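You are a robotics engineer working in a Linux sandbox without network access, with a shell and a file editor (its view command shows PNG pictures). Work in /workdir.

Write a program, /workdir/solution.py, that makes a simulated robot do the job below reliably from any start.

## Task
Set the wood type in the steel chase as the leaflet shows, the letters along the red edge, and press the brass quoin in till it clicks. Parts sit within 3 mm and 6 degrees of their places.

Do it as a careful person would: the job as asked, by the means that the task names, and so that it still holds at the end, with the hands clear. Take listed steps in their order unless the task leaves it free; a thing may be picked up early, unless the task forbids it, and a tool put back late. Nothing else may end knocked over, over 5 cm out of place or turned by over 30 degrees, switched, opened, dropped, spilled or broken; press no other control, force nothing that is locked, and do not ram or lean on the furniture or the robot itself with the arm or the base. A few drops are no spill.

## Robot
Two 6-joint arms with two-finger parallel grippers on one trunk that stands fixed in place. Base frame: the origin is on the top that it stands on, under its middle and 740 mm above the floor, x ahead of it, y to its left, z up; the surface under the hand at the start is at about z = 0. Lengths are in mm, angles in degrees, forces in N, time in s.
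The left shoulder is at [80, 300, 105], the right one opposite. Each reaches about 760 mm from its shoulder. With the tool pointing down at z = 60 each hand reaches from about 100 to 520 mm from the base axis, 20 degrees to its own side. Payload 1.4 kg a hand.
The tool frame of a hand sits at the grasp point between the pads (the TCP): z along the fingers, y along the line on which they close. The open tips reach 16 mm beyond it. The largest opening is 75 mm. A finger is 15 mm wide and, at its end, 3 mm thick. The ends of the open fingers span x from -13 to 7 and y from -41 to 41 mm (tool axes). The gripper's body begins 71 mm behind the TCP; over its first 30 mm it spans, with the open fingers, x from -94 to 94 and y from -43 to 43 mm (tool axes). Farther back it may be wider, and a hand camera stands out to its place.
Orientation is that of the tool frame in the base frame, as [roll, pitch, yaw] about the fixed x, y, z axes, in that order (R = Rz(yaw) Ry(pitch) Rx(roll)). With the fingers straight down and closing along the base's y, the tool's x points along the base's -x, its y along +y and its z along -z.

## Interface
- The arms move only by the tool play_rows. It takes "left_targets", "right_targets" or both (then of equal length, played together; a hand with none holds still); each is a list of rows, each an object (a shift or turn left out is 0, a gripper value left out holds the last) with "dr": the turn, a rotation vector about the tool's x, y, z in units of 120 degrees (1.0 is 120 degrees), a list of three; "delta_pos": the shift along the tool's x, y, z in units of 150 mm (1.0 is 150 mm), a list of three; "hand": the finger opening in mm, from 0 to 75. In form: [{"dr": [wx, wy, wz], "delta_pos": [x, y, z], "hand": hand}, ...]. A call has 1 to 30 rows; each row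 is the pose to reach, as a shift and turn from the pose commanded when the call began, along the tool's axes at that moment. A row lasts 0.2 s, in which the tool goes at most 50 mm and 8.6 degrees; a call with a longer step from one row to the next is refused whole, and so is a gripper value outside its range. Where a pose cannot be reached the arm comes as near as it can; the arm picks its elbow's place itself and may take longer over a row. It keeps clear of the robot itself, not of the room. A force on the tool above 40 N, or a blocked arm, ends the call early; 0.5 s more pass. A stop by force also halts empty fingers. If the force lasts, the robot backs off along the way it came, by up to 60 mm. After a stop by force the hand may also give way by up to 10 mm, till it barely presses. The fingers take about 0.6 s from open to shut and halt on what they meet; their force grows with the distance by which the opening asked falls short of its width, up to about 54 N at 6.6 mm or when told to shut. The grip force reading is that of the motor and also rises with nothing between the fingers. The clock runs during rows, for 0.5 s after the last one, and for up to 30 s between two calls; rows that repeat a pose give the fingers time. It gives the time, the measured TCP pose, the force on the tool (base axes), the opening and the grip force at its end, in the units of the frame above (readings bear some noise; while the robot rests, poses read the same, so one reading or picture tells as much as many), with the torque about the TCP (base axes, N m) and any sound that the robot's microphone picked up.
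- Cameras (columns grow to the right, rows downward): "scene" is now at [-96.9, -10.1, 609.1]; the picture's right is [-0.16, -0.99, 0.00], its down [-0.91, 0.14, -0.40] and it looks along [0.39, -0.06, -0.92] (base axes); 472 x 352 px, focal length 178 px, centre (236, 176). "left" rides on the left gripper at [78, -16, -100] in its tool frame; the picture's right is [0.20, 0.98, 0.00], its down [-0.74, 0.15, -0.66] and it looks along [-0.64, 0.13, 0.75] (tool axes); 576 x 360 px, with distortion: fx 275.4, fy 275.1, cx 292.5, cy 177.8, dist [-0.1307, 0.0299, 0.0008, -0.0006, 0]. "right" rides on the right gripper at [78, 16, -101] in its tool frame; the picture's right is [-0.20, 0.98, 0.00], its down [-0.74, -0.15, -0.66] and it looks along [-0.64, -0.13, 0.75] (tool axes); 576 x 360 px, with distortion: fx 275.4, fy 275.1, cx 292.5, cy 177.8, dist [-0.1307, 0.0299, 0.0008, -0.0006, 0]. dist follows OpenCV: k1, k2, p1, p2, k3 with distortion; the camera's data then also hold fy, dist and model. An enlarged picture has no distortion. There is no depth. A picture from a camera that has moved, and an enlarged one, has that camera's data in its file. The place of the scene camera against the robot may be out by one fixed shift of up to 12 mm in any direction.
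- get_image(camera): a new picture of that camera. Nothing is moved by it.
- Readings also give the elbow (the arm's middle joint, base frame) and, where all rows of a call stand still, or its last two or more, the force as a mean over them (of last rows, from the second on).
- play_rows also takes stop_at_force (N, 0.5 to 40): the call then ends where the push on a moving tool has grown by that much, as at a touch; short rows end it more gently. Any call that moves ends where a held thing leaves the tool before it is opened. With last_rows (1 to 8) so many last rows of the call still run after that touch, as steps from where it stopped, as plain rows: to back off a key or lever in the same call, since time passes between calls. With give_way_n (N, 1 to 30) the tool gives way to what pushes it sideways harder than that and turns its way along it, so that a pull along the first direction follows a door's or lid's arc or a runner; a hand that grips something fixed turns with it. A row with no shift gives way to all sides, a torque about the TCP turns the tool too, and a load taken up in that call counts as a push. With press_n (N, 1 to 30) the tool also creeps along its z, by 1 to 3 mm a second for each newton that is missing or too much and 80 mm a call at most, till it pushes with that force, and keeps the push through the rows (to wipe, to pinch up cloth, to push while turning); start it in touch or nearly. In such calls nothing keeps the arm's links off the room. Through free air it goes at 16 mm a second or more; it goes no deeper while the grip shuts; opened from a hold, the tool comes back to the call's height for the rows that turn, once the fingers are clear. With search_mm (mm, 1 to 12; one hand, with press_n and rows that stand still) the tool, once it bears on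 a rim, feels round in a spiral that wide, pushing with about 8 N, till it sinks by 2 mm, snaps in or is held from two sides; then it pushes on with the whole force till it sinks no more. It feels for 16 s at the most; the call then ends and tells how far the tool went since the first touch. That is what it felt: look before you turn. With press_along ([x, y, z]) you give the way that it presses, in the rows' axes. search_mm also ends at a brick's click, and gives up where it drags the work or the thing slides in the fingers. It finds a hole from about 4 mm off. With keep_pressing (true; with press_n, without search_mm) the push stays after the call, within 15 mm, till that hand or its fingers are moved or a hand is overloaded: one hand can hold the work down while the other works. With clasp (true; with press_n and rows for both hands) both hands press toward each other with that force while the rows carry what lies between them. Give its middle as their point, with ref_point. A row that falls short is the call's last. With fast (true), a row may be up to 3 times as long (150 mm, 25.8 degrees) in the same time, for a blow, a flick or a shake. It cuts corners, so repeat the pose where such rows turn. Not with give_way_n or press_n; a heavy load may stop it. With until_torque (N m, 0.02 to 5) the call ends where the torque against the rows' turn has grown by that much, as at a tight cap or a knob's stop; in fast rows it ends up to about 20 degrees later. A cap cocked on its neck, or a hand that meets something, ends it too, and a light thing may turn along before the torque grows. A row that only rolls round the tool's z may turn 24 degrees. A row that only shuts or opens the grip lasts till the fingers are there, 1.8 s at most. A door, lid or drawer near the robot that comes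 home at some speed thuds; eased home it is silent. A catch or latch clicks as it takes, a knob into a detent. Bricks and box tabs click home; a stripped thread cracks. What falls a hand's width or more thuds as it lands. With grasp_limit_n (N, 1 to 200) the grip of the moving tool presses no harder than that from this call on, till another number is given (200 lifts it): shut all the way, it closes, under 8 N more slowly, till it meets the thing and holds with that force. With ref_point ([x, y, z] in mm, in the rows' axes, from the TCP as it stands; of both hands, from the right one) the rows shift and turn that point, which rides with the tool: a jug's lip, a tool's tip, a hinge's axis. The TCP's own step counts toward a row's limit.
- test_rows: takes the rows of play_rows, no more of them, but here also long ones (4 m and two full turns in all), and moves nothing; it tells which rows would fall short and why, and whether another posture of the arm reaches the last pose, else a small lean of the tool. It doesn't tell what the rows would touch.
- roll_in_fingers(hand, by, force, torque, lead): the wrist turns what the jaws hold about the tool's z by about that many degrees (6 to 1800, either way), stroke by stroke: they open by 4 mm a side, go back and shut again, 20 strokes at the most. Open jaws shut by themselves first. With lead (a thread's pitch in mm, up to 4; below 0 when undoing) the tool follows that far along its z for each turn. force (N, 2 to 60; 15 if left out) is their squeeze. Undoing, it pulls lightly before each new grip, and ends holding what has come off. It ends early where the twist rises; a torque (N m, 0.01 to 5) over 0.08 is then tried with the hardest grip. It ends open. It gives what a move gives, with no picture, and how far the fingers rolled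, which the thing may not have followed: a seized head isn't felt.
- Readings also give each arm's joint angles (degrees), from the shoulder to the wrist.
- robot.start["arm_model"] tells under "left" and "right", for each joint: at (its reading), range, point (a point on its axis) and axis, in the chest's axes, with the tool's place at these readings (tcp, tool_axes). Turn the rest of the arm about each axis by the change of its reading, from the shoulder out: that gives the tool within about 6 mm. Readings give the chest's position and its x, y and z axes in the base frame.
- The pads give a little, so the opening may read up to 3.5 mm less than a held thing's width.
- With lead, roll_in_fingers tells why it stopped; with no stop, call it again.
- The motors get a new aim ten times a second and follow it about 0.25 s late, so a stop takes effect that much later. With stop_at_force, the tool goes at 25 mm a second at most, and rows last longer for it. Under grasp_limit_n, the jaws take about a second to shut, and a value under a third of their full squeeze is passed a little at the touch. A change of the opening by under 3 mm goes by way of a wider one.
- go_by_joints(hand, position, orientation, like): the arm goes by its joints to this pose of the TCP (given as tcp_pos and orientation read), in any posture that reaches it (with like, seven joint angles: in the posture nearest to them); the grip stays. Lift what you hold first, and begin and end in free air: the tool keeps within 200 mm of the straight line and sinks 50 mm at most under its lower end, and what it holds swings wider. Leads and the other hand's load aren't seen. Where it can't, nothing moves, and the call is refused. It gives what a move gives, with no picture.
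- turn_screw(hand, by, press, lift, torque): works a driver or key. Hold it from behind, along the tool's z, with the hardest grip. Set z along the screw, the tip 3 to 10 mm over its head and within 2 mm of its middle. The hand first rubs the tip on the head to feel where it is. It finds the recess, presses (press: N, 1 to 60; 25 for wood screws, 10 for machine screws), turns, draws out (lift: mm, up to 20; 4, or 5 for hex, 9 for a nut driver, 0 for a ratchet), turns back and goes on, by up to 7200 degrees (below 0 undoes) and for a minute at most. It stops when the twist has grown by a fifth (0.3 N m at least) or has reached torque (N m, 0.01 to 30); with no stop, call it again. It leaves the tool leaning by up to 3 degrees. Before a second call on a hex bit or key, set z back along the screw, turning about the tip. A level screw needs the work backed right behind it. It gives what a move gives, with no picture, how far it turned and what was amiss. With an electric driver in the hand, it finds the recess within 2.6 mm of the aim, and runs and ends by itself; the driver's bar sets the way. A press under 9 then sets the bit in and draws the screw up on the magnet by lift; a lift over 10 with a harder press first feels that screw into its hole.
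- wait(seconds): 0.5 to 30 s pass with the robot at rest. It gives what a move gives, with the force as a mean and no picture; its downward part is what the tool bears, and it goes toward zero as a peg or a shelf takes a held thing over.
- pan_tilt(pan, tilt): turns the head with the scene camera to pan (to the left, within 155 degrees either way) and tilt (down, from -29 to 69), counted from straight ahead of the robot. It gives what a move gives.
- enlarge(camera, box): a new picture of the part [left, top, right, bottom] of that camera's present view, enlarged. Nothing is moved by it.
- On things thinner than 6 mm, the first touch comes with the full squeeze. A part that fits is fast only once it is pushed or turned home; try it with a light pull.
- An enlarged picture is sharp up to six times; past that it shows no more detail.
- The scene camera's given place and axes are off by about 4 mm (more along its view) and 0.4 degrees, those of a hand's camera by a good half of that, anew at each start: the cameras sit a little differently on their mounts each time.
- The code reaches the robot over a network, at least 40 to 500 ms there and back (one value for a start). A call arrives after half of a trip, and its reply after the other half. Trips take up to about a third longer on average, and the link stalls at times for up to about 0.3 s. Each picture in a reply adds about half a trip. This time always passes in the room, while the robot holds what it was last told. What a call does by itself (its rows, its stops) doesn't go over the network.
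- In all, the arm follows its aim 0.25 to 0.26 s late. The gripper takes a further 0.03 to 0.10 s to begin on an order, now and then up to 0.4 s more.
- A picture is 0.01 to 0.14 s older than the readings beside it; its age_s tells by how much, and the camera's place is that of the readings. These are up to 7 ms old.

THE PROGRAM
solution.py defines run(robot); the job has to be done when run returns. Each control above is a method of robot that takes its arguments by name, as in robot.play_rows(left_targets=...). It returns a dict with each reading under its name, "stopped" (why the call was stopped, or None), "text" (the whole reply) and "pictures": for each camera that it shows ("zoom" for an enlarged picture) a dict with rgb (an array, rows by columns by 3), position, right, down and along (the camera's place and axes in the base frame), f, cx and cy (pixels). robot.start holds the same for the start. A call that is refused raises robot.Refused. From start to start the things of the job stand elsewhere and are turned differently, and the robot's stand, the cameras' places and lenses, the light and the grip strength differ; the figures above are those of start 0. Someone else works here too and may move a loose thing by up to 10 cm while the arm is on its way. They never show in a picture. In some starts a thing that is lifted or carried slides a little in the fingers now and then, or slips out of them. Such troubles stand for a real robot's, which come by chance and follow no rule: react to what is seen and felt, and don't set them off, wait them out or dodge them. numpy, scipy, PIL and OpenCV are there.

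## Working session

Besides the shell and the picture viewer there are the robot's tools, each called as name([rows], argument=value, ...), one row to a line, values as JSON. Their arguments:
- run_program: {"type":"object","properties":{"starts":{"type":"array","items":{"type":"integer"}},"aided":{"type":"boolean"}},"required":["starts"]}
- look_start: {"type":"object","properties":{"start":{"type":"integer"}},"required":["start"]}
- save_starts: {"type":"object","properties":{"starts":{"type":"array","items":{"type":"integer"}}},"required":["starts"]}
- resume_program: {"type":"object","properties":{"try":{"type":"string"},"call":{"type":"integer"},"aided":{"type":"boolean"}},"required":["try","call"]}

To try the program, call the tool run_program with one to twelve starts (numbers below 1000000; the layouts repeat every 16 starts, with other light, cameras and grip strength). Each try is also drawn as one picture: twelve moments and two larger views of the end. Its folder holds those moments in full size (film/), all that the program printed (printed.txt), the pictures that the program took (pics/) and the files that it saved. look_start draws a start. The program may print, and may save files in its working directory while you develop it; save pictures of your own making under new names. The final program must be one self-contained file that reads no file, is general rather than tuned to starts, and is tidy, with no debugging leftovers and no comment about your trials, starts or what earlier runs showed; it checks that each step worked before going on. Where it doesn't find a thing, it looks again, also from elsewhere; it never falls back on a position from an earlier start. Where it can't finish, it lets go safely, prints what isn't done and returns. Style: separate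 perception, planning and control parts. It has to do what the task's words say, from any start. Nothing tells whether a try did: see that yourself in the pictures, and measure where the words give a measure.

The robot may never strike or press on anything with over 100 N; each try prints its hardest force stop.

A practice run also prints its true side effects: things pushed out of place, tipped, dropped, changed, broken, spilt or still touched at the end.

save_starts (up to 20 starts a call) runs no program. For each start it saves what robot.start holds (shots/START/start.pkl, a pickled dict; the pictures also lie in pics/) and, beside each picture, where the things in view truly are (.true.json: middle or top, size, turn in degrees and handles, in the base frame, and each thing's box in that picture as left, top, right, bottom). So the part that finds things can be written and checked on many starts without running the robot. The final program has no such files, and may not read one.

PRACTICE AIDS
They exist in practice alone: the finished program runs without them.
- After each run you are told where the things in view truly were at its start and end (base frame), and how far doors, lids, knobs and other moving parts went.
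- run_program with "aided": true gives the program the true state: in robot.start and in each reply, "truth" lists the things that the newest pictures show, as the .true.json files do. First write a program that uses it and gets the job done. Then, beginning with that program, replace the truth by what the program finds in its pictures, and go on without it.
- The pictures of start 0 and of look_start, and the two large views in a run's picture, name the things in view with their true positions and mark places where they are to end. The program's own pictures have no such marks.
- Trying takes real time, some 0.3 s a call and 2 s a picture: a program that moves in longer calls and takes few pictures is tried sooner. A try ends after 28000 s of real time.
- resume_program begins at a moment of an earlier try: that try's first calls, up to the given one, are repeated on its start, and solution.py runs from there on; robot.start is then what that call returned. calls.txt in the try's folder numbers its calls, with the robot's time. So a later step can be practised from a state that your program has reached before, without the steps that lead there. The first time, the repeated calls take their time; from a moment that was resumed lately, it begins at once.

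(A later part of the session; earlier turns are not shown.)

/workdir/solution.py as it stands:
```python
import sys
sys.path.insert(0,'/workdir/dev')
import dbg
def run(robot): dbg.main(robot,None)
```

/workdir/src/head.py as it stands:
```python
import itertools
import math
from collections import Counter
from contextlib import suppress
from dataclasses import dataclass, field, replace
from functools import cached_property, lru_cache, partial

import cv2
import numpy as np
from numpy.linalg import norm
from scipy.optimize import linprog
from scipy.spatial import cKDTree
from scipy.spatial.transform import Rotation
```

```bash
cd /workdir && cat src/p7_arm.py src/p8_eyes.py
```

```text
# ======================================================================================
# Control: one arm
# ======================================================================================

DEAD_BAND = np.array([0.28, 0.6, 0.6, 0.35, 0.33, 0.48])   # degrees that each joint trails by, at first
HEAVY = np.array([0, 1, 1, 0, 0, 0], bool)      # joints that stick, and then move by a jerk


def take_picture(robot, camera, box=None):
    if box is None:
        return View(robot.get_image(camera=camera)["pictures"][camera])
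    return View(robot.enlarge(camera=camera, box=[int(edge) for edge in box])["pictures"]["zoom"])


class ArmModel:
    """Learns from located pictures where the tool truly is at given joint readings."""

    PRIOR = [1] * 3 + [2.5] * 3 + [0.1, 0.2, 0.6, 0.6] + [13] * 3 + [0.7] * 2 + [0.5] * 3 + [0.3] * 3 + [0.12] * 6
    SAG, PLAY = [0, 0, 1.2, 1.2], [-0.1, 0, 0, 0, -0.05, -0.1]
    NOISE = np.array([0.6, 0.6, 0.4, 0.12, 0.12, 0.15])

    def __init__(self, kinematics):
        self.kinematics = kinematics
        self.weights = np.r_[np.zeros(6), self.SAG, np.zeros(11), self.PLAY]
        self.doubt = np.diag(np.square(self.PRIOR))
        self.last_fix = None

    def _causes(self, angles, senses):
        """What offsets, sag, the base's seat, the camera's seat and play do to the tool."""
        tool, points, axes = self.kinematics.chain(angles)
        tcp = tool[:3, 3]
        joints = np.vstack([np.radians(np.cross(axes, tcp - points)).T, axes.T])
        wrist = points[5] + axes[5] * ((points[4] - points[5]) @ axes[5])
        masses = ((1.2, points[1:3].mean(0), 1), (1.0, points[2:4].mean(0), 2), (0.4, points[3], 2),
                  (0.7, wrist, 3), (0.7, wrist + 75 * tool[:3, 2], 5))
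        torques = [sum(-9.81e-3 * mass * np.cross(at - points[j], EZ) @ axes[j]
                       for mass, at, link in masses if link >= j) for j in range(1, 5)]
        base_tilt = np.vstack([np.radians(np.cross([EX, EY], tcp - points[0])).T, np.eye(3, 2)])
        return np.hstack([joints, joints[:, 1:5] * torques, np.eye(6, 3), base_tilt,
                          np.kron(np.eye(2), tool[:3, :3]), joints * senses])

    def error(self, angles, senses):
        """The step from the pose that is read to the true one."""
        step = self._causes(angles, senses) @ self.weights
        if self.last_fix:
            there, left_over = self.last_fix
            step = step + left_over * math.exp(-(norm(angles - there) / 30) ** 2)
        return step

    def error_doubt(self, angles, senses):
        causes = self._causes(angles, senses)
        return causes @ self.doubt @ causes.T + np.diag(self.NOISE ** 2)

    def learn(self, angles, senses, step, anchored):
        """Takes in a measured error; its x and y count only where the grid cell is beyond doubt."""
        used = slice(0 if anchored else 2, 6)
        causes = self._causes(angles, senses)
        gain = self.doubt @ causes[used].T @ np.linalg.inv(self.error_doubt(angles, senses)[used, used])
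        self.weights = self.weights + gain @ (step - causes @ self.weights)[used]
        self.doubt = self.doubt - gain @ causes[used] @ self.doubt
        self.last_fix = angles, step - causes @ self.weights


class Arm:
    """Moves one hand to true poses, leading each joint by what its friction holds back."""

    def __init__(self, robot, side):
        start = robot.start
        self.robot, self.side, self.outward = robot, side, 1 if side == "left" else -1
        chest = pose_of(start["chest position"], np.array(start["chest axes"]).T)
        self.kinematics = Kinematics(start["arm_model"][side], chest)
        self.model = ArmModel(self.kinematics)
        self.bias, self.band = np.zeros(6), DEAD_BAND
        self.senses = np.zeros(6)
        self.heard = []         # the sounds during this arm's moves
        self._take(start)
        self.given_mount = inverse(self.reading) @ View(start["pictures"][side]).pose
        self.mount = self.given_mount
        self.held = None        # the part in the hand, with its pose in the tool's frame
        self.command = self.reading         # the pose that the robot was last told
        self.aim = self.goal = self.angles  # that pose's joint angles, and those it is meant to bring about

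    def _take(self, reply):
        rotation = Rotation.from_euler("xyz", reply[self.side + "_orientation"], degrees=True)
        self.reading = pose_of(reply[self.side + "_tcp_pos"], rotation.as_matrix())
        self.opening = reply[self.side + "_opening"]
        self.force = np.array(reply[self.side + "_ft_force"])
        self.heard.append(reply.get("heard") or "")
        self.reply = reply

    def _angles_of(self, reading):
        angles = self.kinematics.solve(reading)
        if angles is None:
            raise Trouble(f"a pose is out of the {self.side} arm's reach")
        return angles

    @property
    def angles(self):
        return self._angles_of(self.reading)

    @property
    def pose(self):
        """Where the tool truly is, as well as is known."""
        return nudged(self.reading, self.model.error(self.angles, self.senses))

    def pose_at(self, angles):
        return nudged(self.kinematics.forward(angles), self.model.error(angles, self.senses))

    def solve(self, target, rounds=1):
        """The joint readings at which the tool truly is at the target; None out of reach."""
        angles = self.kinematics.solve(target)
        for _ in range(rounds):
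            if angles is not None:
                angles = self.kinematics.solve(nudged(target, -self.model.error(angles, self.senses)))
        return angles

    def angles_for(self, target):
        angles = self.solve(target, 3)
        if angles is None:
            raise Trouble(f"a pose is out of the {self.side} arm's reach")
        return angles

    def sync(self):
        """Makes the robot's commanded pose known again, by sending it to where it is."""
        orientation = Rotation.from_matrix(self.reading[:3, :3]).as_euler("xyz", degrees=True)
        self.command = self.reading
        self.aim = self.goal = self.angles
        try:
            self._take(self.robot.go_by_joints(hand=self.side, position=self.command[:3, 3].tolist(),
                                               orientation=orientation.tolist()))
        except self.robot.Refused as refusal:
            trace('sync refused', refusal)
            pass

    def _rows(self, commands, opening):
        rows = []
        for command in commands:
            local = inverse(self.command) @ command
            rows.append({"delta_pos": (local[:3, 3] / 150).tolist(),
                         "dr": (turn_vector(local[:3, :3]) / 120).tolist()})
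            if opening is not None:
                rows[-1]["hand"] = float(opening)
        return {self.side + "_targets": rows}

    def reaches(self, target, opening):
        """Whether the robot can go to a true pose without meeting itself."""
        command = self.kinematics.forward(self.angles_for(target))
        return "short" not in self.robot.test_rows(**self._rows([command], opening))["text"]

    def play(self, commands, opening=None):
        """Plays commanded poses, and checks that nothing stopped them and that the part is still held."""
        commands = [pose for start, end in zip([self.command, *commands], commands) for pose in line(start, end, 46, 8)]
        for first in range(0, len(commands), 30):
            batch = commands[first:first + 30]
            try:
                self._take(self.robot.play_rows(**self._rows(batch, opening)))
            except self.robot.Refused as refusal:
                raise Trouble(f"a move was refused: {refusal}") from refusal
            self.command, stopped = batch[-1], self.reply["stopped"]
            if stopped or "short" in self.reply["text"]:
                trace('STOP', self.reply['stopped'], [l for l in self.reply['text'].split('\n') if 'short' in l], self.opening, self.reading[:3, 3].round())
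                self.sync()
            if self.held and self.opening < np.ptp(self.held.corners[:, 1]) / 2:
                name, self.held = self.held.kind.name, None
                raise Trouble(f"the {name} slipped out of the {self.side} hand")
            if self.command is not batch[-1]:
                raise Trouble(f"the {self.side} arm was stopped: {stopped or 'out of reach'}")

    def run_joints(self, path, free=True, opening=None):
        """Goes through joint angles; free of contact, it learns from what each joint falls short."""
        start = previous = self.angles if free else self.goal
        commands = []
        for angles in path:
            self.senses = np.clip(self.senses + (angles - previous) / 0.035, -1, 1)
            self.aim = np.where(angles == previous, self.aim, angles + self.bias + self.senses * self.band)
            commands.append(self.kinematics.forward(self.aim))
            previous = angles
        self.goal = path[-1]
        self.play(commands + commands[-1:], opening)
        if free:
            telling = (self.goal != start) & (~HEAVY | (np.abs(self.angles - start) > 0.3))
            short = np.clip(self.goal - self.angles, -0.25, 0.25) * telling
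            self.bias = np.clip(self.bias + 0.55 * short, -DEAD_BAND, DEAD_BAND)
            self.band = np.clip(self.band + 0.15 * short * self.senses, 0.5 * DEAD_BAND, 1.6 * DEAD_BAND)

    def glide(self, *targets, pace=12, free=True, opening=None):
        """Goes in straight lines through true poses, at pace mm a row. Where the way isn't free, they
        may lie beyond what the tool meets; it then pushes like a spring."""
        stops = [self.kinematics.forward(angles)
                 for angles in (self.angles if free else self.goal, *map(self.angles_for, targets))]
        self.run_joints([self._angles_of(pose) for start, end in zip(stops, stops[1:])
                         for pose in line(start, end, pace, min(pace / 2, 6))], free, opening)

    def _trim(self, step):
        """Makes a small step with the light joints alone."""
        weights, change = np.array([3, 3, 1, 2, 2, 4]), np.zeros(6)
        slope = self.kinematics.jacobian(self.angles)[:, ~HEAVY]
        change[~HEAVY] = np.linalg.lstsq(slope * weights[:, None], step * weights, rcond=None)[0]
        self.run_joints([self.angles + change * (np.abs(change) > 0.04)])

    def settle(self, target, tolerance=0.8, pace=12):
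        """Goes to a true pose and trims what is left; gives the distance that remains."""
        self.glide(target, pace=pace)
        for _ in range(4):
            step = step_between(self.pose, target)
            if norm(step[:2]) > 2.5 + tolerance or abs(step[2]) > 1 + tolerance:
                self.glide(target, pace=pace)
            elif norm(step[:2]) > tolerance or norm(step[3:]) > 0.4 + tolerance:
                self._trim(step)
            else:
                break
        trace('   settle', _, step_between(target, self.pose).round(1))
        return gap_between(self.pose, target)[0]

    def relax(self):
        """Stops pushing."""
        self.goal, self.aim = self.angles, self.angles + self.bias
        self.play([self.kinematics.forward(self.aim)])

    def grip(self, opening):
        self.play([self.command], opening)

    def view(self):
        """A picture by this hand's camera, posed where the camera is thought to be."""
        view = take_picture(self.robot, self.side)
        self.reading = view.pose @ inverse(self.given_mount)
        view.pose = self.pose @ self.mount
        return view

    def fix(self, camera, anchored):
        """Takes in where the camera truly was for its last picture."""
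        self.model.learn(self.angles, self.senses, step_between(self.reading, camera @ inverse(self.mount)), anchored)
# ======================================================================================
# Control: taking pictures, and keeping the scene and the arms' models up to date
# ======================================================================================


class Eyes:
    """Looks through the head's camera and those of the hands."""

    SHARP = 1.7     # pixels per mm that it takes to tell the parts apart

    def __init__(self, robot, arms):
        self.robot, self.arms = robot, arms
        self.scene = None
        self.head = None        # the true pose of the scene camera

    def _enlarged(self, camera, whole, corner, size):
        view = take_picture(self.robot, camera, [*corner, *(corner + size)])
        view.pose = whole.pose
        match_exposure([view], whole)
        return view

    def _tiles(self, camera, whole, points):
        """Enlarged pictures that cover some points of a whole one."""
        pixels = np.clip(whole.project(points), 0, whole.size)
        size = np.round(whole.size / np.clip(self.SHARP / whole.scale(points.mean(0)), 1, 6))
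        low = np.minimum(pixels.min(0), whole.size - size)
        high = np.maximum(pixels.max(0) - size, low)
        counts = np.ceil((high - low) / (size - 2)).astype(int) + 1
        return [self._enlarged(camera, whole, corner, size) for corner in raster(*map(np.linspace, low, high, counts))]

    def _hide_arms(self, view):
        for arm in self.arms:
            for start, end, radius in arm.kinematics.bones(arm.angles):
                view.hide(np.vstack([start + BALL * (radius + 10), end + BALL * (radius + 10)]))

    def _hide_hand(self, arm, view, with_part=True):
        tool = view.pose @ inverse(arm.mount)
        for hull in hand_hulls(arm.opening):
            view.hide(apply(tool, hull))
        if with_part and arm.held:
            view.hide((apply(tool, arm.held.corners)[:, None] + 2 * BALL).reshape(-1, 3))

    def survey(self):
        """Goes over the whole table with the scene camera."""
        whole = take_picture(self.robot, "scene")
        if self.scene:
            whole.pose = self.head
        self._hide_arms(whole)
        mat = self.scene.mat.pose if self.scene else sight_mat(whole)
        if mat is None:
            return
        low, high = (0, mat[1, 3] - 500), (TABLE[1][0], mat[1, 3] + 500)
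        tiles = self._tiles("scene", whole, box_corners([*low, 0], [*high, 30]))
        for tile in tiles:
            self._hide_arms(tile)
        if not self.scene:
            mat = find_mat(whole, tiles, mat)
            if mat is None:
                return
            self.scene, self.head = Scene(mat), whole.pose
        top = top_view(tiles, low, high, LEVEL, 1.5)
        self.scene.take_in(top)
        trace('survey', len(tiles), [k.name for k in self.scene.missing], pic=(top, self.scene.things))

    def look(self, arm):
        """A picture by the arm's camera; where the mat shows, the arm learns its true pose from it."""
        view = arm.view()
        self._hide_hand(arm, view)
        expected, doubt = view.eye.copy(), arm.model.error_doubt(arm.angles, arm.senses)[:2, :2]
        camera = locate_on_grid([view], self.scene.mat.pose)
        if camera is not None:
            view.pose = camera
            anchored = anchor(view, self.scene, expected, doubt)
            arm.fix(view.pose, anchored)
        trace('look', arm.side, ((view.eye - expected).round(1), anchored) if camera is not None else 'NOT LOCATED')
        return view

    def zoom(self, arm, whole, points, with_part=True):
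        """An enlarged picture of some points of the hand's last view."""
        pixels = whole.project(points)
        size = np.round(np.clip(max((np.ptp(pixels, axis=0) + 40) / whole.size), 0.25, 1) * whole.size)
        corner = np.clip((pixels.min(0) + pixels.max(0) - size) / 2, 0, whole.size - size)
        view = self._enlarged(arm.side, whole, corner, size)
        view.cast = whole.cast
        self._hide_hand(arm, view, with_part)
        return view

    def _top(self, views, spot, reach):
        top = top_view(views, spot[:2] - reach, spot[:2] + reach, LEVEL, 1.5)
        top.cast = views[0].cast
        return top

    def review(self, whole, spot):
        """Brings the parts about a spot up to date."""
        if whole.pose[2, 2] < -0.4:
            self.scene.review(self._top([whole], spot, 130), whole)

    def scan(self, arm, spot):
        """Looks closely over the area about a spot."""
        whole = self.look(arm)
        tiles = self._tiles(arm.side, whole, spot + box_corners([-90, -90, 0], [90, 90, 0]))
        for tile in tiles:
            tile.cast = whole.cast
            self._hide_hand(arm, tile)
        top = self._top([whole, *tiles], spot, 130)
        self.scene.take_in(top)
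        trace('scan', spot.round(), len(tiles), [k.name for k in self.scene.missing], pic=(top, self.scene.things))

    def find_fingers(self, arm):
        """Measures how the camera sits on the hand, by the open fingers; they need a plain background."""
        view = self.zoom(arm, arm.view(), apply(arm.pose, box_corners([0, -50, 0], [10, 50, 32])))
        view.pose = arm.given_mount
        mount = mount_from_fingers(view, arm.opening)
        if mount is not None:
            arm.mount = mount
        trace('fingers', arm.side, None if mount is None else step_between(arm.given_mount, mount)[:3].round(1))
        return mount is not None

    def inspect(self, arm, part):
        """Measures a loose part from close by, and reviews what lies about it.
        Gives the part that is found in its place, if any."""
        scene, whole = self.scene, self.look(arm)
        scene.loose.remove(part)
        ground, others = scene.ground, scene.things
        view = self.zoom(arm, whole, part.corners)
        rough = fit_resting(whole, part.kind, part.pose, ground, others, 3)
        seen = fit_resting(view, part.kind, rough.pose, ground, others, 1.2)
        trace('inspect', part.kind.name, round(seen.score, 2), step_between(part.pose, seen.pose).round(1), pic=(view, [seen]))
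        if not seen.is_sure or seen.tilt > 45 or not seen.kind.is_block:
            rival = identify(Finder(self._top([whole, view], part.middle, 110), ground), whole, part.middle, scene, seen)
            rival = max(rival, fit_resting(view, rival.kind, rival.pose, ground, others, 1.2), key=lambda thing: thing.score)
            trace('rival', rival.kind.name, round(rival.score, 2), step_between(part.pose, rival.pose).round(1), pic=(whole, [rival]))
            if rival.score > seen.score + 0.04:
                seen = rival
        if seen.kind is S and seen.is_sure and seen.tilt < 45:
            seen = right_way_round(view, seen)
        if scene.admits(seen):
            scene.loose.append(seen)
        seen.range = 0      # the whole picture has nothing to add
        self.review(whole, part.middle)
        return seen if seen in scene.loose else None

    def measure_held(self, arm, whole):
        """Fits the part in the fingers anew."""
        tool = whole.pose @ inverse(arm.mount)
        view = self.zoom(arm, whole, apply(tool, arm.held.corners), with_part=False)
        seen = fit_held(view, arm.held.kind, tool, tool @ arm.held.pose)
        trace('held', seen.kind.name, round(seen.score, 2), arm.opening, pic=(view, [seen]))
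        arm.held = replace(seen, pose=inverse(tool) @ seen.pose)

    def see_chase(self, arm):
        """Measures the chase anew; gives the picture."""
        scene, whole = self.scene, self.look(arm)
        seen = fit(whole, CHASE, scene.chase.pose, [3, 3, 0.01, 0.01, 0.01, 3], 2, scene.around(scene.chase))
        trace('chase', round(seen.score, 2), step_between(scene.chase.pose, seen.pose).round(2), pic=(whole, [seen]))
        if seen.score < 0.45:
            seen = find_chase(self._top([whole], scene.chase.middle, 200))
            if seen is None:
                raise Trouble("the chase isn't where it was")
        scene.move_chase(seen)
        return whole

    def check(self, arm, part, slot):
        """Measures a part that was left in or near its slot; it is forgotten where it doesn't show."""
        scene, whole = self.scene, self.see_chase(arm)
        scene.loose.remove(part)
        view = self.zoom(arm, whole, part.corners)
        seen = fit_in_chase(view, part, scene.chase.pose @ slot.pose, scene.things)
        trace('check', part.kind.name, round(seen.score, 2), slot.offset(seen, scene.chase).round(1), pic=(view, [seen]))
        if seen.score > 0.42:
            scene.loose.append(seen)
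        else:
            self.review(whole, part.middle)
```

```bash
cd /workdir && cat src/p9_hands.py src/pa_job.py
```

```text
# ======================================================================================
# Control: taking, setting, pushing and pressing parts
# ======================================================================================


class Hands:
    """The two arms, of which one works while the other is folded away."""

    SIDE_GAP = 3.5                              # between a part that comes down and its left neighbour
    ROW_GAPS = (2.5, 10.5, 9.5, 8.3, 0.5)       # and the row before; a finger has to fit in there

    def __init__(self, arms, eyes):
        self.arms, self.eyes = arms, eyes
        self.parks = {arm: arm.angles for arm in arms}
        self.active = None
        self.calibrated = set()

    @property
    def scene(self):
        return self.eyes.scene

    @property
    def clicked(self):
        """Whether a click was heard since the last part was brought to the chase."""
        return any("snap" in sound or "click" in sound for arm in self.arms for sound in arm.heard)

    def space(self, without=None):
        return Space(self.scene, {arm: arm.angles for arm in self.arms}, without)

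    def _travel(self, arm, target, opening=None):
        carried = apply(arm.held.pose, arm.held.kind.edges.points[::3]) if arm.held else None
        path = self.space().route(arm, target, arm.opening if opening is None else opening, carried)
        arm.run_joints(path, opening=opening)

    def park(self, arms):
        for arm in sorted(arms, key=lambda arm: arm is not self.active):
            if np.abs(arm.angles - self.parks[arm]).max() < 4:
                continue
            if self.scene:
                self._travel(arm, arm.pose_at(self.parks[arm]))
            else:
                arm.run_joints(arm.kinematics.sweep(arm.angles, self.parks[arm]))

    def go(self, arm, target, opening=None):
        """Takes a free way to a pose, after the other arm has made room."""
        self.park([other for other in self.arms if other is not arm])
        self.active = arm
        if arm not in self.calibrated:
            self._calibrate(arm)
        self._travel(arm, target, opening)

    def _calibrate(self, arm):
        """Measures over the bare mat how the camera sits on the hand, and where the hand truly is."""
        self.calibrated.add(arm)
        for spot in clear_spots(self.scene, arm):
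            way = unit((spot - arm.kinematics.points[0]) * [1, 1, 0])
            tool = pose_of(spot - 40 * way + 85 * EZ, upright(180 + angle_about(EZ, EX, way)))
            if self.space().pose_cost(arm, tool, 75) < math.inf:
                self._travel(arm, tool, 75)
                if self.eyes.find_fingers(arm):
                    break
        self.eyes.look(arm)

    def scan(self, spot):
        """Has a hand's camera look over the table about a spot."""
        spot = np.r_[spot[:2], MAT_TOP]
        for arm, tool in viewpoints(self.space(), self.arms, spot)[:1]:
            self.go(arm, tool, 75)
            self.eyes.scan(arm, spot)

    def rise(self, arm):
        """Lifts the hand, with what it holds, clear of the things on the table."""
        points = np.vstack([hand_points(round(arm.opening))] + ([arm.held.corners] if arm.held else []))
        rise = CARRY - apply(arm.pose, points)[:, 2].min()
        if rise > 2:
            arm.glide(shifted(arm.pose, rise * EZ), pace=16)

    def pick(self, part, grasp):
        """Takes a part, unless it turns out to lie otherwise than the grasp was planned for."""
        arm = grasp.arm
        self.go(arm, hover_over(part.pose @ grasp.pose), grasp.opening)
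        seen = self.eyes.inspect(arm, part)
        if not seen or seen.kind is not part.kind or np.greater(gap_between(part.pose, seen.pose), (8, 10)).any():
            return
        tool = seen.pose @ grasp.pose
        if self.space(seen).pose_cost(arm, tool, grasp.opening) == math.inf:
            return
        if not arm.reaches(tool, grasp.opening):
            raise Trouble(f"the {arm.side} arm can't reach the {part.kind.name}")
        arm.settle(backed(tool, 16), 1.5)
        if arm.settle(tool, pace=6) > 3.5:
            raise Trouble(f"the fingers met something at the {part.kind.name}")
        x, _, z, _, swing, _ = step_between(np.eye(4), inverse(tool) @ arm.pose)
        arm.grip(0)
        trace('gripped', arm.opening, grasp.width, arm.reply[arm.side + '_gripper_force'])
        if not -3.5 < arm.opening - grasp.width < 1.5:
            arm.grip(grasp.opening)
            raise Trouble(f"the fingers didn't close on the {part.kind.name}")
        arm.held = replace(seen, pose=inverse(grasp.pose @ pose_of([x, 0, z], turn(EY * swing))))
        self.scene.loose.remove(seen)
        self.rise(arm)

    def let_go(self, arm, opening):
        arm.relax()
        part, arm.held = replace(arm.held, pose=arm.pose @ arm.held.pose), None
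        self.scene.loose.append(part)
        arm.grip(opening)
        return part

    def put_down(self, arm, rest, opening):
        """Leaves the held part on the mat, to be taken again."""
        def tool_at_rest():
            pose = put_down_pose(arm.held.kind, rest, inverse(arm.held.pose), self.scene.ground)
            if pose is None:
                raise Trouble(f"the {arm.held.kind.name} has turned in the fingers")
            return pose @ inverse(arm.held.pose)

        self.go(arm, shifted(tool_at_rest(), EZ * (CARRY - MAT_TOP)))
        whole = self.eyes.look(arm)
        self.eyes.measure_held(arm, whole)
        self.eyes.review(whole, rest[:3, 3])
        tool, space = tool_at_rest(), self.space()
        if space.pose_cost(arm, tool, opening) == math.inf or not space.has_room(arm.held.kind, rest):
            raise Trouble(f"the place for the {arm.held.kind.name} isn't free")
        arm.settle(shifted(tool, EZ * 5))
        arm.glide(shifted(tool, -EZ * 2), pace=3, free=False)
        part = self.let_go(arm, opening)
        x, y, _ = part.middle - apply(rest, part.kind.middle)
        part.pose = shifted(rest, [x, y, 0])
        arm.glide(backed(tool, 14), hover_over(tool), pace=16)

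    def drop_gently(self, arm):
        """Lowers the held part onto what lies under it, and lets go."""
        points = apply(arm.pose, np.vstack([hand_points(round(arm.opening)), arm.held.kind.edges.at(arm.held.pose).points]))
        arm.glide(shifted(arm.pose, -EZ * (points[:, 2] - self.space().heights(points)).min()), pace=5, free=False)
        self.let_go(arm, min(arm.opening + 10, 75))
        self.rise(arm)

    def set_part(self, arm, slot):
        """Stands the held part in the chase, against its left neighbour."""
        kind, scene = slot.kind, self.scene
        if kind.reversible and arm.held.pose[0, 0] * arm.outward > 0:
            arm.held.pose = arm.held.pose @ HALF_TURN
        side, gap = self.SIDE_GAP, self.ROW_GAPS[slot.row]
        if kind.is_block and slot.pose[0, 3] - kind.width / 2 > 1 - OPENING[0] / 2:
            side += max(SLOTS[len(scene.placed) - 1].offset(scene.placed[-1], scene.chase)[0], 0)

        def at(right, near, up, tilt=0.0):
            pivot = pose_of(-EX * kind.width / 2)
            pose = slot.pose @ pose_of([right, -near, up]) @ pivot @ pose_of(rotation=turn(-EY * tilt)) @ inverse(pivot)
            return scene.chase.pose @ pose @ inverse(arm.held.pose)

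        def height():
            return slot.offset(replace(arm.held, pose=arm.pose @ arm.held.pose), scene.chase)[2]

        for each in self.arms:
            each.heard = []
        for attempt in range(3):
            self.go(arm, at(side, gap, CARRY - MAT_TOP))
            self.eyes.measure_held(arm, self.eyes.see_chase(arm))
            if arm.held.score < 0.4 or not can_set(arm, kind, inverse(arm.held.pose)):
                raise Trouble(f"the {kind.name} has shifted in the fingers")
            if gap_between(arm.pose, at(side, gap, CARRY - MAT_TOP))[0] > 15:
                continue
            level = 12 if kind.is_block and slot.ends_row else 5.5
            tilt, push = 5 * (not kind.is_block), gap if slot.row else -2
            arm.settle(at(side + attempt, gap, 27, tilt))
            arm.settle(at(side + attempt, gap, level, tilt), pace=5)
            if height() < level + tilt + 4:
                arm.glide(at(-3, gap if slot.row else 1, level, tilt), at(-2.5, push, level), at(-1.5, push, -4),
                          pace=2, free=False)
                for right, up in ((-2.5, -9), (0, -14)):
                    if height() > (7 if kind is QUOIN else 1.5):
                        trace('deeper', round(height(), 1), arm.force)
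                        arm.glide(at(right, push, up), pace=2, free=False)
                trace('down', slot.offset(replace(arm.held, pose=arm.pose @ arm.held.pose), scene.chase).round(1), arm.force)
                if height() < (9 if kind is QUOIN else 3.5):
                    break
            arm.relax()
            self.rise(arm)
        else:
            raise Trouble(f"the {kind.name} doesn't go into its place")
        part = self.let_go(arm, kind.depth + 7)
        arm.glide(shifted(arm.pose, EZ * 40), pace=20)
        self.eyes.check(arm, part, slot)

    def look_into(self, arm, slot):
        """Looks whether a part that went missing stands in its slot."""
        part = Thing(slot.kind, self.scene.chase.pose @ slot.pose)
        self.go(arm, shifted(part.pose @ setting_grasps(arm, slot.kind)[0].pose, EZ * 45), 75)
        self.scene.loose.append(part)
        self.eyes.check(arm, part, slot)

    def push_home(self, arm, part, slot):
        """Slides a part toward the red edge with the near one of the open fingers; the far one is raised."""
        facing, depth = -arm.outward, part.kind.depth
        rotation = turn(EX * 18) @ tool_axes(-EY * facing, -EZ)
        x, y = slot.pose[:2, 3] + slot.offset(part, self.scene.chase)[:2] - [0, depth / 2]
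        home = slot.pose[1, 3] - depth / 2

        def at(along, up):
            return self.scene.chase.pose @ pose_of([x, along, up] - rotation @ [0, facing * 37.5, TIP], rotation)

        self.go(arm, at(y - 3, 38), 75)
        self.eyes.look(arm)
        arm.settle(at(y - 3, 29))
        arm.settle(at(y - 3, WALL + 3), pace=5)
        arm.glide(at(min(y + 0.5, home), 7.5), at(home + 2.5, 7.5), pace=2, free=False)
        trace('pushed', step_between(at(home, 7.5), arm.pose).round(1), arm.force)
        arm.glide(at(home - 3, 8), at(home - 3, 28), at(home - 3, 52), pace=6, free=False)
        part.pose = self.scene.chase.pose @ slot.pose
        self.eyes.check(arm, part, slot)

    def press(self, arm, part, slot):
        """Presses on the quoin with the shut fingers, harder and harder till it clicks."""
        def at(up):
            return self.scene.chase.pose @ slot.pose @ pose_of(EZ * (QUOIN.height + up + TIP), tool_axes(EY * arm.outward, -EZ))

        self.go(arm, at(35), 0)
        arm.settle(at(slot.offset(part, self.scene.chase)[2] + 6))
        for depth in range(0, 49, 8):
            arm.glide(at(-depth), pace=3, free=False)
            trace('press', depth, step_between(at(0), arm.pose).round(1), arm.force)
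            if self.clicked or arm.force[2] > 25:
                break
        arm.glide(at(10), at(45), pace=6, free=False)
        arm.grip(75)
        self.eyes.check(arm, part, slot)
# ======================================================================================
# The job: what to do next, as judged by what is seen
# ======================================================================================


class Job:
    """Fills the slots of the forme in their order."""

    PATIENCE = 30           # steps that one slot may take
    ASIDE = (0, -50, 55)    # how far the arms are turned outward for a survey

    def __init__(self, robot):
        self.arms = [Arm(robot, side) for side in ("left", "right")]
        self.eyes = Eyes(robot, self.arms)
        self.hands = Hands(self.arms, self.eyes)
        self.barred = []        # grasps that went wrong: arm, tool pose
        self.steps = self.pushes = 0

    @property
    def scene(self):
        return self.eyes.scene

    @property
    def slot(self):
        """The slot that is due; None when all are filled."""
        return next(iter(SLOTS[len(self.scene.placed) if self.scene else 0:]), None)

    @property
    def candidates(self):
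        """The loose parts of the kind that is due, once the chase is found too."""
        return [part for part in self.scene.loose if part.kind is self.slot.kind] if self.scene and self.scene.chase else []

    def _fold(self, near, far):
        """Has the arms park turned outward by these angles: those that stand by the mat, and the others."""
        middle = self.scene.mat.pose[1, 3] if self.scene else 0
        self.hands.parks = {arm: arm.kinematics.folded(arm.outward * (near if arm.outward * middle > -30 else far))
                            for arm in self.arms}

    def _survey(self, outward):
        self._fold(outward, 0)
        self.hands.park(self.arms)
        self.eyes.survey()

    def take_stock(self):
        """Surveys the table, with the arms turned aside in other ways while they may hide something."""
        for outward in self.ASIDE:
            with suppress(Trouble):
                self._survey(outward)
            if self.scene and self.scene.chase and not self.scene.missing:
                return

    def _looks(self):
        """Ever wider looks: about the hand, from the head, at what is in doubt, and all over the table."""
        if self.hands.active and self.scene.chase:
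            spot = self.hands.active.pose[:3, 3]
            yield partial(self.hands.scan, spot)
            if self.scene.chase.distance(spot) < 100:
                yield lambda: self.hands.look_into(self.setter(), self.slot)
        yield from (partial(self._survey, outward) for outward in self.ASIDE)
        if self.scene:
            spots = apply(self.scene.mat.pose, raster((-220, -70, 80), range(-420, 421, 140), [0]))
            bases = np.array([arm.kinematics.points[0] for arm in self.arms])
            spots = sorted(spots, key=lambda spot: norm(bases - spot, axis=1).min())
            yield from (partial(self.hands.scan, spot) for spot in [part.middle for part in self.scene.doubtful] + spots)

    def search(self):
        """Looks till the chase and the part that is due are found."""
        for look in self._looks():
            with suppress(Trouble):
                look()
            if self.candidates:
                return
        self.steps += self.PATIENCE // 3
        raise Trouble(f"the {self.slot.kind.name if self.scene and self.scene.chase else 'chase'} isn't to be seen")

    def plan(self, part, slot):
        """The part to move next, and how: this one or, where no hand gets at it, one in its way."""
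        def movers():
            yield part, slot
            yield from ((other, None) for other in blockers(self.scene, self.hands.parks, part, slot, self.barred))

        for mover, goal in movers():
            for near, far in ((25, 0), (60, 60)):
                self._fold(near, far)
                move = Planner(self.scene, self.hands.parks, mover, goal, self.barred).next_move()
                if move:
                    return mover, move
        self.barred = []
        self.scene.loose.remove(part)
        self.hands.scan(part.middle)
        raise Trouble(f"no hand can take hold of the {part.kind.name}")

    def move(self, part, slot):
        part, move = self.plan(part, slot)
        arm = move.grasp.arm
        trace('== move', part.kind.name, part.middle.round(), arm.side, 'set' if move.rest is None else apply(move.rest, part.kind.middle).round(), round(move.cost, 1), 'lean', round(lean_of(part.pose @ move.grasp.pose)))
        try:
            self.hands.pick(part, move.grasp)
        except Trouble:
            self.barred.append((arm, part.pose @ move.grasp.pose))
            raise
        if arm.held and move.rest is None:
            self.pushes = 0
            self.hands.set_part(arm, slot)
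        elif arm.held:
            self.hands.put_down(arm, move.rest, move.grasp.opening)

    def put_away(self, arm, slot):
        """Frees a hand whose move went wrong."""
        part = replace(arm.held, pose=arm.pose @ arm.held.pose)
        grasp = Grasp(arm, inverse(arm.held.pose), np.ptp(arm.held.corners[:, 1]))
        for goal in (slot if slot and slot.kind is part.kind else None, None):
            move = Planner(self.scene, self.hands.parks, part, goal).next_rest(grasp)
            if move:
                return self.hands.put_down(arm, move.rest, move.grasp.opening)
        return self.hands.drop_gently(arm)

    def setter(self):
        """The arm that works best at the slot that is due."""
        setters = setting_costs(Space(self.scene, self.hands.parks), self.scene.chase, self.arms, self.slot)
        if not setters:
            raise Trouble("no arm reaches the chase")
        return min(setters, key=lambda arm: setters[arm] - 2 * (arm is self.hands.active))

    def step(self):
        """Does the one thing that is due."""
        scene, slot = self.scene, self.slot
        for arm in self.arms:
            if arm.held:
                return self.put_away(arm, slot)
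        if not self.candidates:
            return self.search()
        part = min(self.candidates, key=lambda part: norm(slot.offset(part, scene.chase)[:3]))
        strays = [other for other in scene.loose if other is not part and scene.is_in_chase(other)]
        lag = slot.lag(part, scene.chase)
        trace('step', len(scene.placed), part.kind.name, lag and round(lag, 1), self.pushes)
        if strays:
            return self.move(strays[0], None)
        if lag is None or self.pushes > 2 and lag > 3.5:
            return self.move(part, slot)
        if part.kind is QUOIN and not self.hands.clicked:
            self.pushes += 1
            self.steps += 6
            self.hands.press(self.setter(), part, slot)
        elif part.kind is not QUOIN and lag > (2 if slot.row else 3.5) and self.pushes <= 2:
            self.pushes += 1
            self.hands.push_home(self.setter(), part, slot)
        else:
            scene.loose.remove(part)
            scene.placed.append(part)
            self.barred, self.steps, self.pushes = [], 0, 0
        return None

    def recover(self):
        """Brings the working hand clear after a step that went wrong."""
        if self.hands.active:
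            with suppress(Trouble):
                self.hands.active.relax()
                self.hands.rise(self.hands.active)

    def run(self):
        for arm in self.arms:
            arm.sync()
        self.take_stock()
        while self.steps < self.PATIENCE and self.slot:
            self.steps += 1
            try:
                self.step()
            except Trouble as trouble:
                print(f"Going on after this: {trouble}.")
                trace('TROUBLE', trouble)
                self.recover()
        self.finish()

    def finish(self):
        """Lets go, clears the hands, and tells what isn't done."""
        for arm in self.arms:
            if arm.held:
                with suppress(Trouble):
                    self.put_away(arm, None)
            if arm.held:
                with suppress(Trouble):
                    self.hands.drop_gently(arm)
        self._fold(25, 0)
        with suppress(Trouble):
            self.hands.park(self.arms)
        unset = PARTS[len(self.scene.placed):] if self.scene else PARTS
        if unset:
            print("Not done. Not set:", ", ".join(kind.name for kind in unset))
        else:
            print("The forme is set, and the quoin has clicked.")


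def run(robot):
    Job(robot).run()
```

```bash
cd /workdir && cat dev/dbg.py dev/stub.sh dev/build.py dev/t23.py dev/t24.py dev/truth.py dev/m.py dev/dump.py dev/ed.py dev/ck.py; ls shots
```

```text
import S, cv2, numpy as np, os, time, pickle, traceback
np.set_printoptions(suppress=True,linewidth=200,precision=2)
N=[0]; R=[None]
def overlay(view,things):
    im=np.clip(view.rgb[...,::-1],0,255).astype(np.uint8).copy(); im[~view.clear]=(im[~view.clear]*[.8,.8,1]).astype(np.uint8)
    for th in things:
        for p in view.project(S.edges_in(view,th.kind,th.pose).points):
            if abs(p).max()<5000: cv2.circle(im,tuple(np.round(p).astype(int).tolist()),1,(0,255,0),-1)
    return im
def trace(*a,pic=None):
    tag=''
    if pic:
        N[0]+=1; os.makedirs('dbg',exist_ok=True); tag=f'#{N[0]}'
        cv2.imwrite(f'dbg/{N[0]:03d}.jpg',overlay(*pic))
        v=pic[0]; w=object.__new__(S.View); w.__dict__={k:x for k,x in v.__dict__.items() if k not in('colours','tones','raw_tones','blue')}; w.rgb=np.clip(v.rgb,0,255).astype(np.uint8)
        sc=R[0].job.scene if R[0] and R[0].job else None
        pickle.dump((a,w,[(t.kind.name,t.pose) for t in pic[1]],sc and (sc.mat.pose,[(t.kind.name,t.pose,t.score) for t in sc.things],len(sc.placed))),open(f'dbg/{N[0]:03d}.pkl','wb'))
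    with open('trace.txt','a') as f: print(f'[{R[0].n}]' if R[0] else '',*a,tag,file=f)
class Count:
    def __init__(s,r): s.r=r; s.n=0; s.start=r.start; s.Refused=r.Refused; s.job=None; s.truth=None; R[0]=s
    def __getattr__(s,k):
        if k.startswith('__'): raise AttributeError(k)
        f=getattr(s.r,k)
        def g(**a):
            s.n+=1; r=f(**a); s.last=r
            if r.get('truth'): s.truth=r['truth']
            if 'time_s' in r: s.t=r['time_s']
            import re
            m=re.search(r'(?im)^.*(heard).*$',r.get('text',''))
            if m: trace('SOUND',m.group(0)[:200])
            return r
        return g
KI={k.name:k for k in S.KINDS+[S.CHASE]}
class P(pickle.Pickler):
    def persistent_id(s,o):
        if isinstance(o,Count): return 'robot'
        if isinstance(o,S.Kind): return o.name
class U(pickle.Unpickler):
    def persistent_load(s,i): return R[0] if i=='robot' else KI[i]
_step=S.Job.step
def step(self):
    R[0].job=self; os.makedirs('ck',exist_ok=True)
    for a in self.arms: a.reply={k:v for k,v in a.reply.items() if k!='pictures'}
    with open(f'ck/{R[0].n}.pkl','wb') as f: P(f).dump(self)
    return _step(self)
S.Job.step=step
S.trace=trace
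def drops(p,kinds,seed):
    """emulate slips: let go somewhere in a carry"""
    rng=np.random.default_rng(seed); rj=S.Arm.run_joints; tv=S.Hands._travel; st={'n':0,'last':None}
    def travel(self,arm,target,opening=None):
        if arm.held and (not kinds or arm.held.kind.name in kinds) and st.get(arm.held.kind.name,0)<st.get('max',1) and rng.random()<p:
            st[arm.held.kind.name]=st.get(arm.held.kind.name,0)+1; st['last']=arm
        return tv(self,arm,target,opening)
    def run_joints(self,path,free=True,opening=None):
        if st['last'] is not self: return rj(self,path,free,opening)
        st['last']=None; path=list(path); k=int(rng.integers(1,len(path)+2)); path=(path+[path[-1]]*3)[:k+2]
        cm=[self.kinematics.forward(a+self.bias) for a in path][:28]
        rows=self._rows(cm,None); L=rows[self.side+'_targets']
        for r in L[min(k,len(L))-1:]: r['hand']=self.opening+12
        self.robot.play_rows(**rows); self.command=cm[-1]; self.aim=self.goal=path[len(cm)-1]
        trace('DROP',self.held.kind.name,k,len(path))
        self.play([self.command],0)
    S.Hands._travel=travel; S.Arm.run_joints=run_joints
def main(robot,ck=None,drop=None):
    if drop: drops(*drop,int(abs(robot.start['left_tcp_pos'][0]*10+robot.start['right_tcp_pos'][2]*1000)))
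    robot=Count(robot); t0=time.process_time()
    try:
        if ck:
            job=U(open(ck,'rb')).load(); robot.n=int(os.path.basename(ck)[:-4]); job.steps-=1
            sync=S.Arm.sync; cnt=[0]
            def skip(self):
                cnt[0]+=1
                if cnt[0]>2: sync(self)
            S.Job.take_stock=lambda s:None
            S.Arm.sync=skip; job.run()
        else: S.run(robot)
    except Exception: print(traceback.format_exc()[-1500:]); trace(traceback.format_exc())
    print('calls',robot.n,'cpu',round(time.process_time()-t0))
#!/bin/bash
# dev/stub.sh [checkpoint]
cd /workdir; python3 dev/build.py
CK=None; [ -n "$1" ] && CK="'/workdir/$1'"
printf "import sys\nsys.path.insert(0,'/workdir/dev')\nimport dbg\ndef run(robot): dbg.main(robot,$CK,${2:-None})\n" > solution.py
import glob,sys,re
def source():
    return '\n\n\n'.join(open(f).read().strip('\n') for f in ['/workdir/src/head.py']+sorted(glob.glob('/workdir/src/p*.py')))+'\n'
if __name__=='__main__':
    s=source(); open('/workdir/dev/S.py','w').write(s+'\ndef trace(*a,**k): pass\nKINDS=list(dict.fromkeys(PARTS))\n')
    if len(sys.argv)>1: open('/workdir/solution.py','w').write(re.sub(r'(?m)^ *trace\(.*\n','',s))
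from t24 import *
for s in map(int,sys.argv[1:]):
    sc,A,PP=load(s); out=[]; t0=time.time()
    for slot in SLOTS:
        P=[p for p in sc.loose if p.kind is slot.kind]
        if not P: out.append(slot.kind.name+':-'); continue
        p=P[0]; txt=slot.kind.name+':'
        for _ in range(4):
            m=Planner(sc,PP[0],p,slot).next_move()
            if not m: txt+='wide'; m=Planner(sc,PP[1],p,slot).next_move()
            if not m: txt+=f'FAIL{p.middle}'; break
            txt+=f"{m.grasp.arm.side[0].upper()}{lean_of(p.pose@m.grasp.pose):.0f}({m.cost:.0f})"
            if m.rest is None: break
            p.pose=m.rest
        sc.loose.remove(p); out.append(txt)
    print(s,sc.mat.pose[1,3],f'{time.time()-t0:.0f}s',' '.join(out),flush=True)
import pickle,json,glob,time,sys
from truth import *
np.set_printoptions(suppress=True,linewidth=160,precision=1)
class R: pass
def load(s):
    r=R(); r.start=pickle.load(open(f'/workdir/shots/{s}/start.pkl','rb')); T={}
    for f in glob.glob(f'/workdir/shots/{s}/pics/*.true.json'):
        t=json.load(open(f)); t=t['things'] if isinstance(t,dict) else t
        for x in t: T[tuple(x['centre'])]=x
    sc=true_scene(list(T.values())); A=[Arm(r,h) for h in ('left','right')]; y0=sc.mat.pose[1,3]
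    P=[{a:a.kinematics.folded(sg*w if sg*y0>50 or w>40 else 0) for a,sg in zip(A,(1,-1))} for w in (30,75)]
    return sc,A,P
from S import *
import S as M_
def things(r):
    T=r['truth']; return T['things'] if isinstance(T,dict) else T
def kind_of(t):
    n=t['name']
    for k in KINDS:
        if (len(k.name)==1 and f' {k.name.lower()} ' in n) or (len(k.name)>1 and k.name in n): return k
def true_scene(T):
    b=[t for t in T if 'board' in t['name']][0]; sc=Scene(Mat(pose_of([315,b['centre'][1],6])))
    for t in T:
        k=CHASE if 'chase' in t['name'] else kind_of(t)
        if not k: continue
        R=turn(EZ*t['yaw']); c=np.array(t['centre'],float)
        if t['tilt']>2:
            o=sc.mat.borders_near(c,80)
            if o: R=turn(np.cross(EZ,o[0])*t['tilt'])@R
        th=Thing(k,pose_of(c-R@EZ*k.height/2,R),1)
        if k is CHASE: sc.chase=th
        else: th.pose=Ground(sc.mat).settled(k,th.pose)[0]; sc.loose.append(th)
    return sc
import sys,cv2
from mont import mont
d=sys.argv[1]; ims=[cv2.resize(im,(576,round(im.shape[0]*576/im.shape[1]))) if len(sys.argv)>3 else im for n in sys.argv[2:] for im in [cv2.imread(f'/workdir/runs/{d}/dbg/{int(n):03d}.jpg')]]
H=max(i.shape[0] for i in ims); ims=[cv2.copyMakeBorder(i,0,H-i.shape[0],0,0,cv2.BORDER_CONSTANT) for i in ims]
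mont(ims,min(2,len(ims)),'/workdir/pics/a.png',1)
import pickle,glob,re,S,numpy as np
KI={k.name:k for k in S.KINDS+[S.CHASE]}
def load(run,n):
    a,v,things,sc=pickle.load(open(f'/workdir/runs/{run}/dbg/{int(n):03d}.pkl','rb'))
    v.rgb=v.rgb.astype(np.float32)
    things=[S.Thing(KI[k],p) for k,p in things]
    scene=None
    if sc:
        th=[S.Thing(KI[k],p,s,700) for k,p,s in sc[1]]
        ch=[t for t in th if t.kind is S.CHASE]; rest=[t for t in th if t.kind is not S.CHASE]; m=len(rest)-sc[2]
        scene=S.Scene(S.Mat(sc[0]),ch[0] if ch else None,rest[:m],rest[m:])
    return a,v,things,scene
def find(pattern,runs='0*'):
    for f in sorted(glob.glob(f'/workdir/runs/{runs}/trace.txt')):
        for l in open(f):
            m=re.search(r'#(\d+)$',l.strip())
            if m and re.search(pattern,l): yield f.split('/')[-2],int(m.group(1)),l.strip()
def sub(path,a,b,new):
    path='/workdir/src/'+path; s=open(path).read(); i=s.index(a); j=s.index(b,i) if b else len(s); open(path,'w').write(s[:i]+new+s[j:])
def rep(path,*pairs):
    path='/workdir/src/'+path; s=open(path).read()
    for a,b in pairs:
        assert a in s,(path,a); s=s.replace(a,b)
    open(path,'w').write(s)
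import sys,glob,os; sys.path.insert(0,'/workdir/dev')
import dbg; from S import *
def load(f): return dbg.U(open(f,'rb')).load()
if __name__=='__main__':
    for f in sorted(glob.glob(f'/workdir/runs/{sys.argv[1]}/ck/*.pkl'),key=lambda f:int(os.path.basename(f)[:-4]))[:int(sys.argv[2])]:
        j=load(f); a=j.hands.active
        if a: print(os.path.basename(f),a.side,a.bias,a.band,(a.aim-a.angles),a.senses)
0
1
10
11
12
13
14
15
2
3
4
5
6
7
8
9
```

```bash
cd /workdir && python3 dev/build.py && cd dev && (timeout 560 python3 t23.py 0 1 2 3 4 5 6 7 > /tmp/a.txt 2>&1 & timeout 560 python3 t23.py 8 9 10 11 12 13 14 15 > /tmp/b.txt 2>&1; wait; cat /tmp/a.txt /tmp/b.txt)
```

```text
0 -105.0 9s Y:R0(6)R0(2) K:L0(6)R0(2) O:wideFAIL[ 151. -305.   10.] O:R0(6)R0(2) P:L30(10)R0(2) S:R20(7)R0(2) strip:L20(7)R0(2) bat:R0(2) word:L0(7)R0(2) pumpkin:R0(7)R0(2) strip:R0(2) quoin:R0(2)
1 -205.0 2s Y:R0(2) K:R17(2) O:R0(2) O:R0(2) P:R0(2) S:R0(6)R0(2) strip:R0(2) bat:R0(2) word:L0(7)R0(2) pumpkin:R0(2) strip:R0(2) quoin:R11(2)
2 -5.0 6s Y:R0(7)R0(3) K:L0(2) O:L17(2) O:L0(3) P:L0(7)L0(3) S:R0(2) strip:L0(2) bat:L0(7)L0(2) word:R20(8)R0(2) pumpkin:R20(7)R0(2) strip:R16(9)R0(2) quoin:L0(2)
3 -5.0 2s Y:R0(7)R0(3) K:L0(7)L0(2) O:R0(2) O:L0(2) P:L15(3) S:R0(2) strip:L0(2) bat:R0(2) word:L0(2) pumpkin:L9(4) strip:R7(3) quoin:L0(4)
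4 95.0 4s Y:L0(3) K:R20(8)L0(2) O:L13(2) O:- P:L0(2) S:L0(7)L0(2) strip:L0(2) bat:R0(6)L0(2) word:L20(7)L0(2) pumpkin:R20(8)L0(2) strip:L0(2) quoin:L0(2)
5 -5.0 3s Y:R0(3) K:L0(6)L0(2) O:R0(2) O:L0(4) P:L14(3) S:R0(6)R0(2) strip:L0(2) bat:R0(2) word:L0(7)L0(2) pumpkin:R0(2) strip:R0(3) quoin:L0(2)
6 -105.0 5s Y:- K:L0(6)R0(2) O:R0(7)R0(2) O:- P:R0(6)R0(2) S:R0(2) strip:R0(3) bat:R0(6)R0(2) word:L9(6)R0(2) pumpkin:R40(10)R0(2) strip:R0(2) quoin:L20(9)R0(3)
7 195.0 4s Y:R0(6)L0(2) K:L0(6)L0(2) O:L0(2) O:L0(2) P:- S:R0(7)L0(2) strip:L20(7)L0(2) bat:L0(7)L0(2) word:L0(2) pumpkin:L0(2) strip:R0(7)L0(2) quoin:L0(2)
8 195.0 5s Y:L0(2) K:L0(6)L0(2) O:R20(7)L0(2) O:L0(3) P:L0(6)L0(2) S:- strip:L0(2) bat:L10(6)L0(2) word:L0(2) pumpkin:L20(7)L0(2) strip:R0(6)L0(2) quoin:L0(2)
9 -55.0 2s Y:- K:L0(2) O:R0(6) O:L0(7)R0(2) P:L0(7)R0(2) S:R20(22)L38(11)R0(3) strip:L0(3) bat:R0(2) word:L10(4) pumpkin:R0(2) strip:R0(2) quoin:L4(3)
10 -205.0 5s Y:R0(2) K:L38(9)R0(2) O:R0(2) O:R0(2) P:L0(6)R0(2) S:R0(7)R0(2) strip:L20(7)R0(2) bat:R0(6)R0(2) word:R0(2) pumpkin:- strip:R0(2) quoin:L0(7)R0(2)
11 -105.0 9s Y:R0(6)R0(2) K:R0(2) O:R20(8)R0(2) O:R0(2) P:L0(6)R0(2) S:- strip:L0(6)R0(2) bat:R0(3) word:L0(6)R0(2) pumpkin:R0(2) strip:R0(2) quoin:L0(9)R0(2)
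12 -105.0 9s Y:R0(6)R0(2) K:R0(7)R0(2) O:L20(7)R0(2) O:R0(3) P:L0(6)R0(2) S:R0(2) strip:L20(8)R0(2) bat:R0(7)R0(2) word:L0(6)R0(2) pumpkin:R0(6)R0(2) strip:R0(2) quoin:R20(8)R0(2)
13 -5.0 7s Y:L0(6)L0(2) K:L0(6)L0(2) O:R0(3) O:L0(2) P:R20(7)R0(2) S:R0(6)R0(2) strip:L20(11)L0(2) bat:L0(7)L0(2) word:L20(7)L0(2) pumpkin:R0(2) strip:R0(2) quoin:L0(2)
14 -205.0 3s Y:R0(3) K:L11(8)R0(2) O:R20(7)R0(2) O:R0(2) P:R0(6)R0(2) S:R0(2) strip:R0(3) bat:R0(2) word:R0(2) pumpkin:R0(2) strip:R0(2) quoin:L4(7)R0(2)
15 -5.0 2s Y:R0(3) K:L19(4) O:L0(2) O:L0(2) P:L0(3) S:R20(7)R0(2) strip:L0(2) bat:R0(2) word:L20(9)L0(2) pumpkin:R0(3) strip:R0(2) quoin:L0(2)
```

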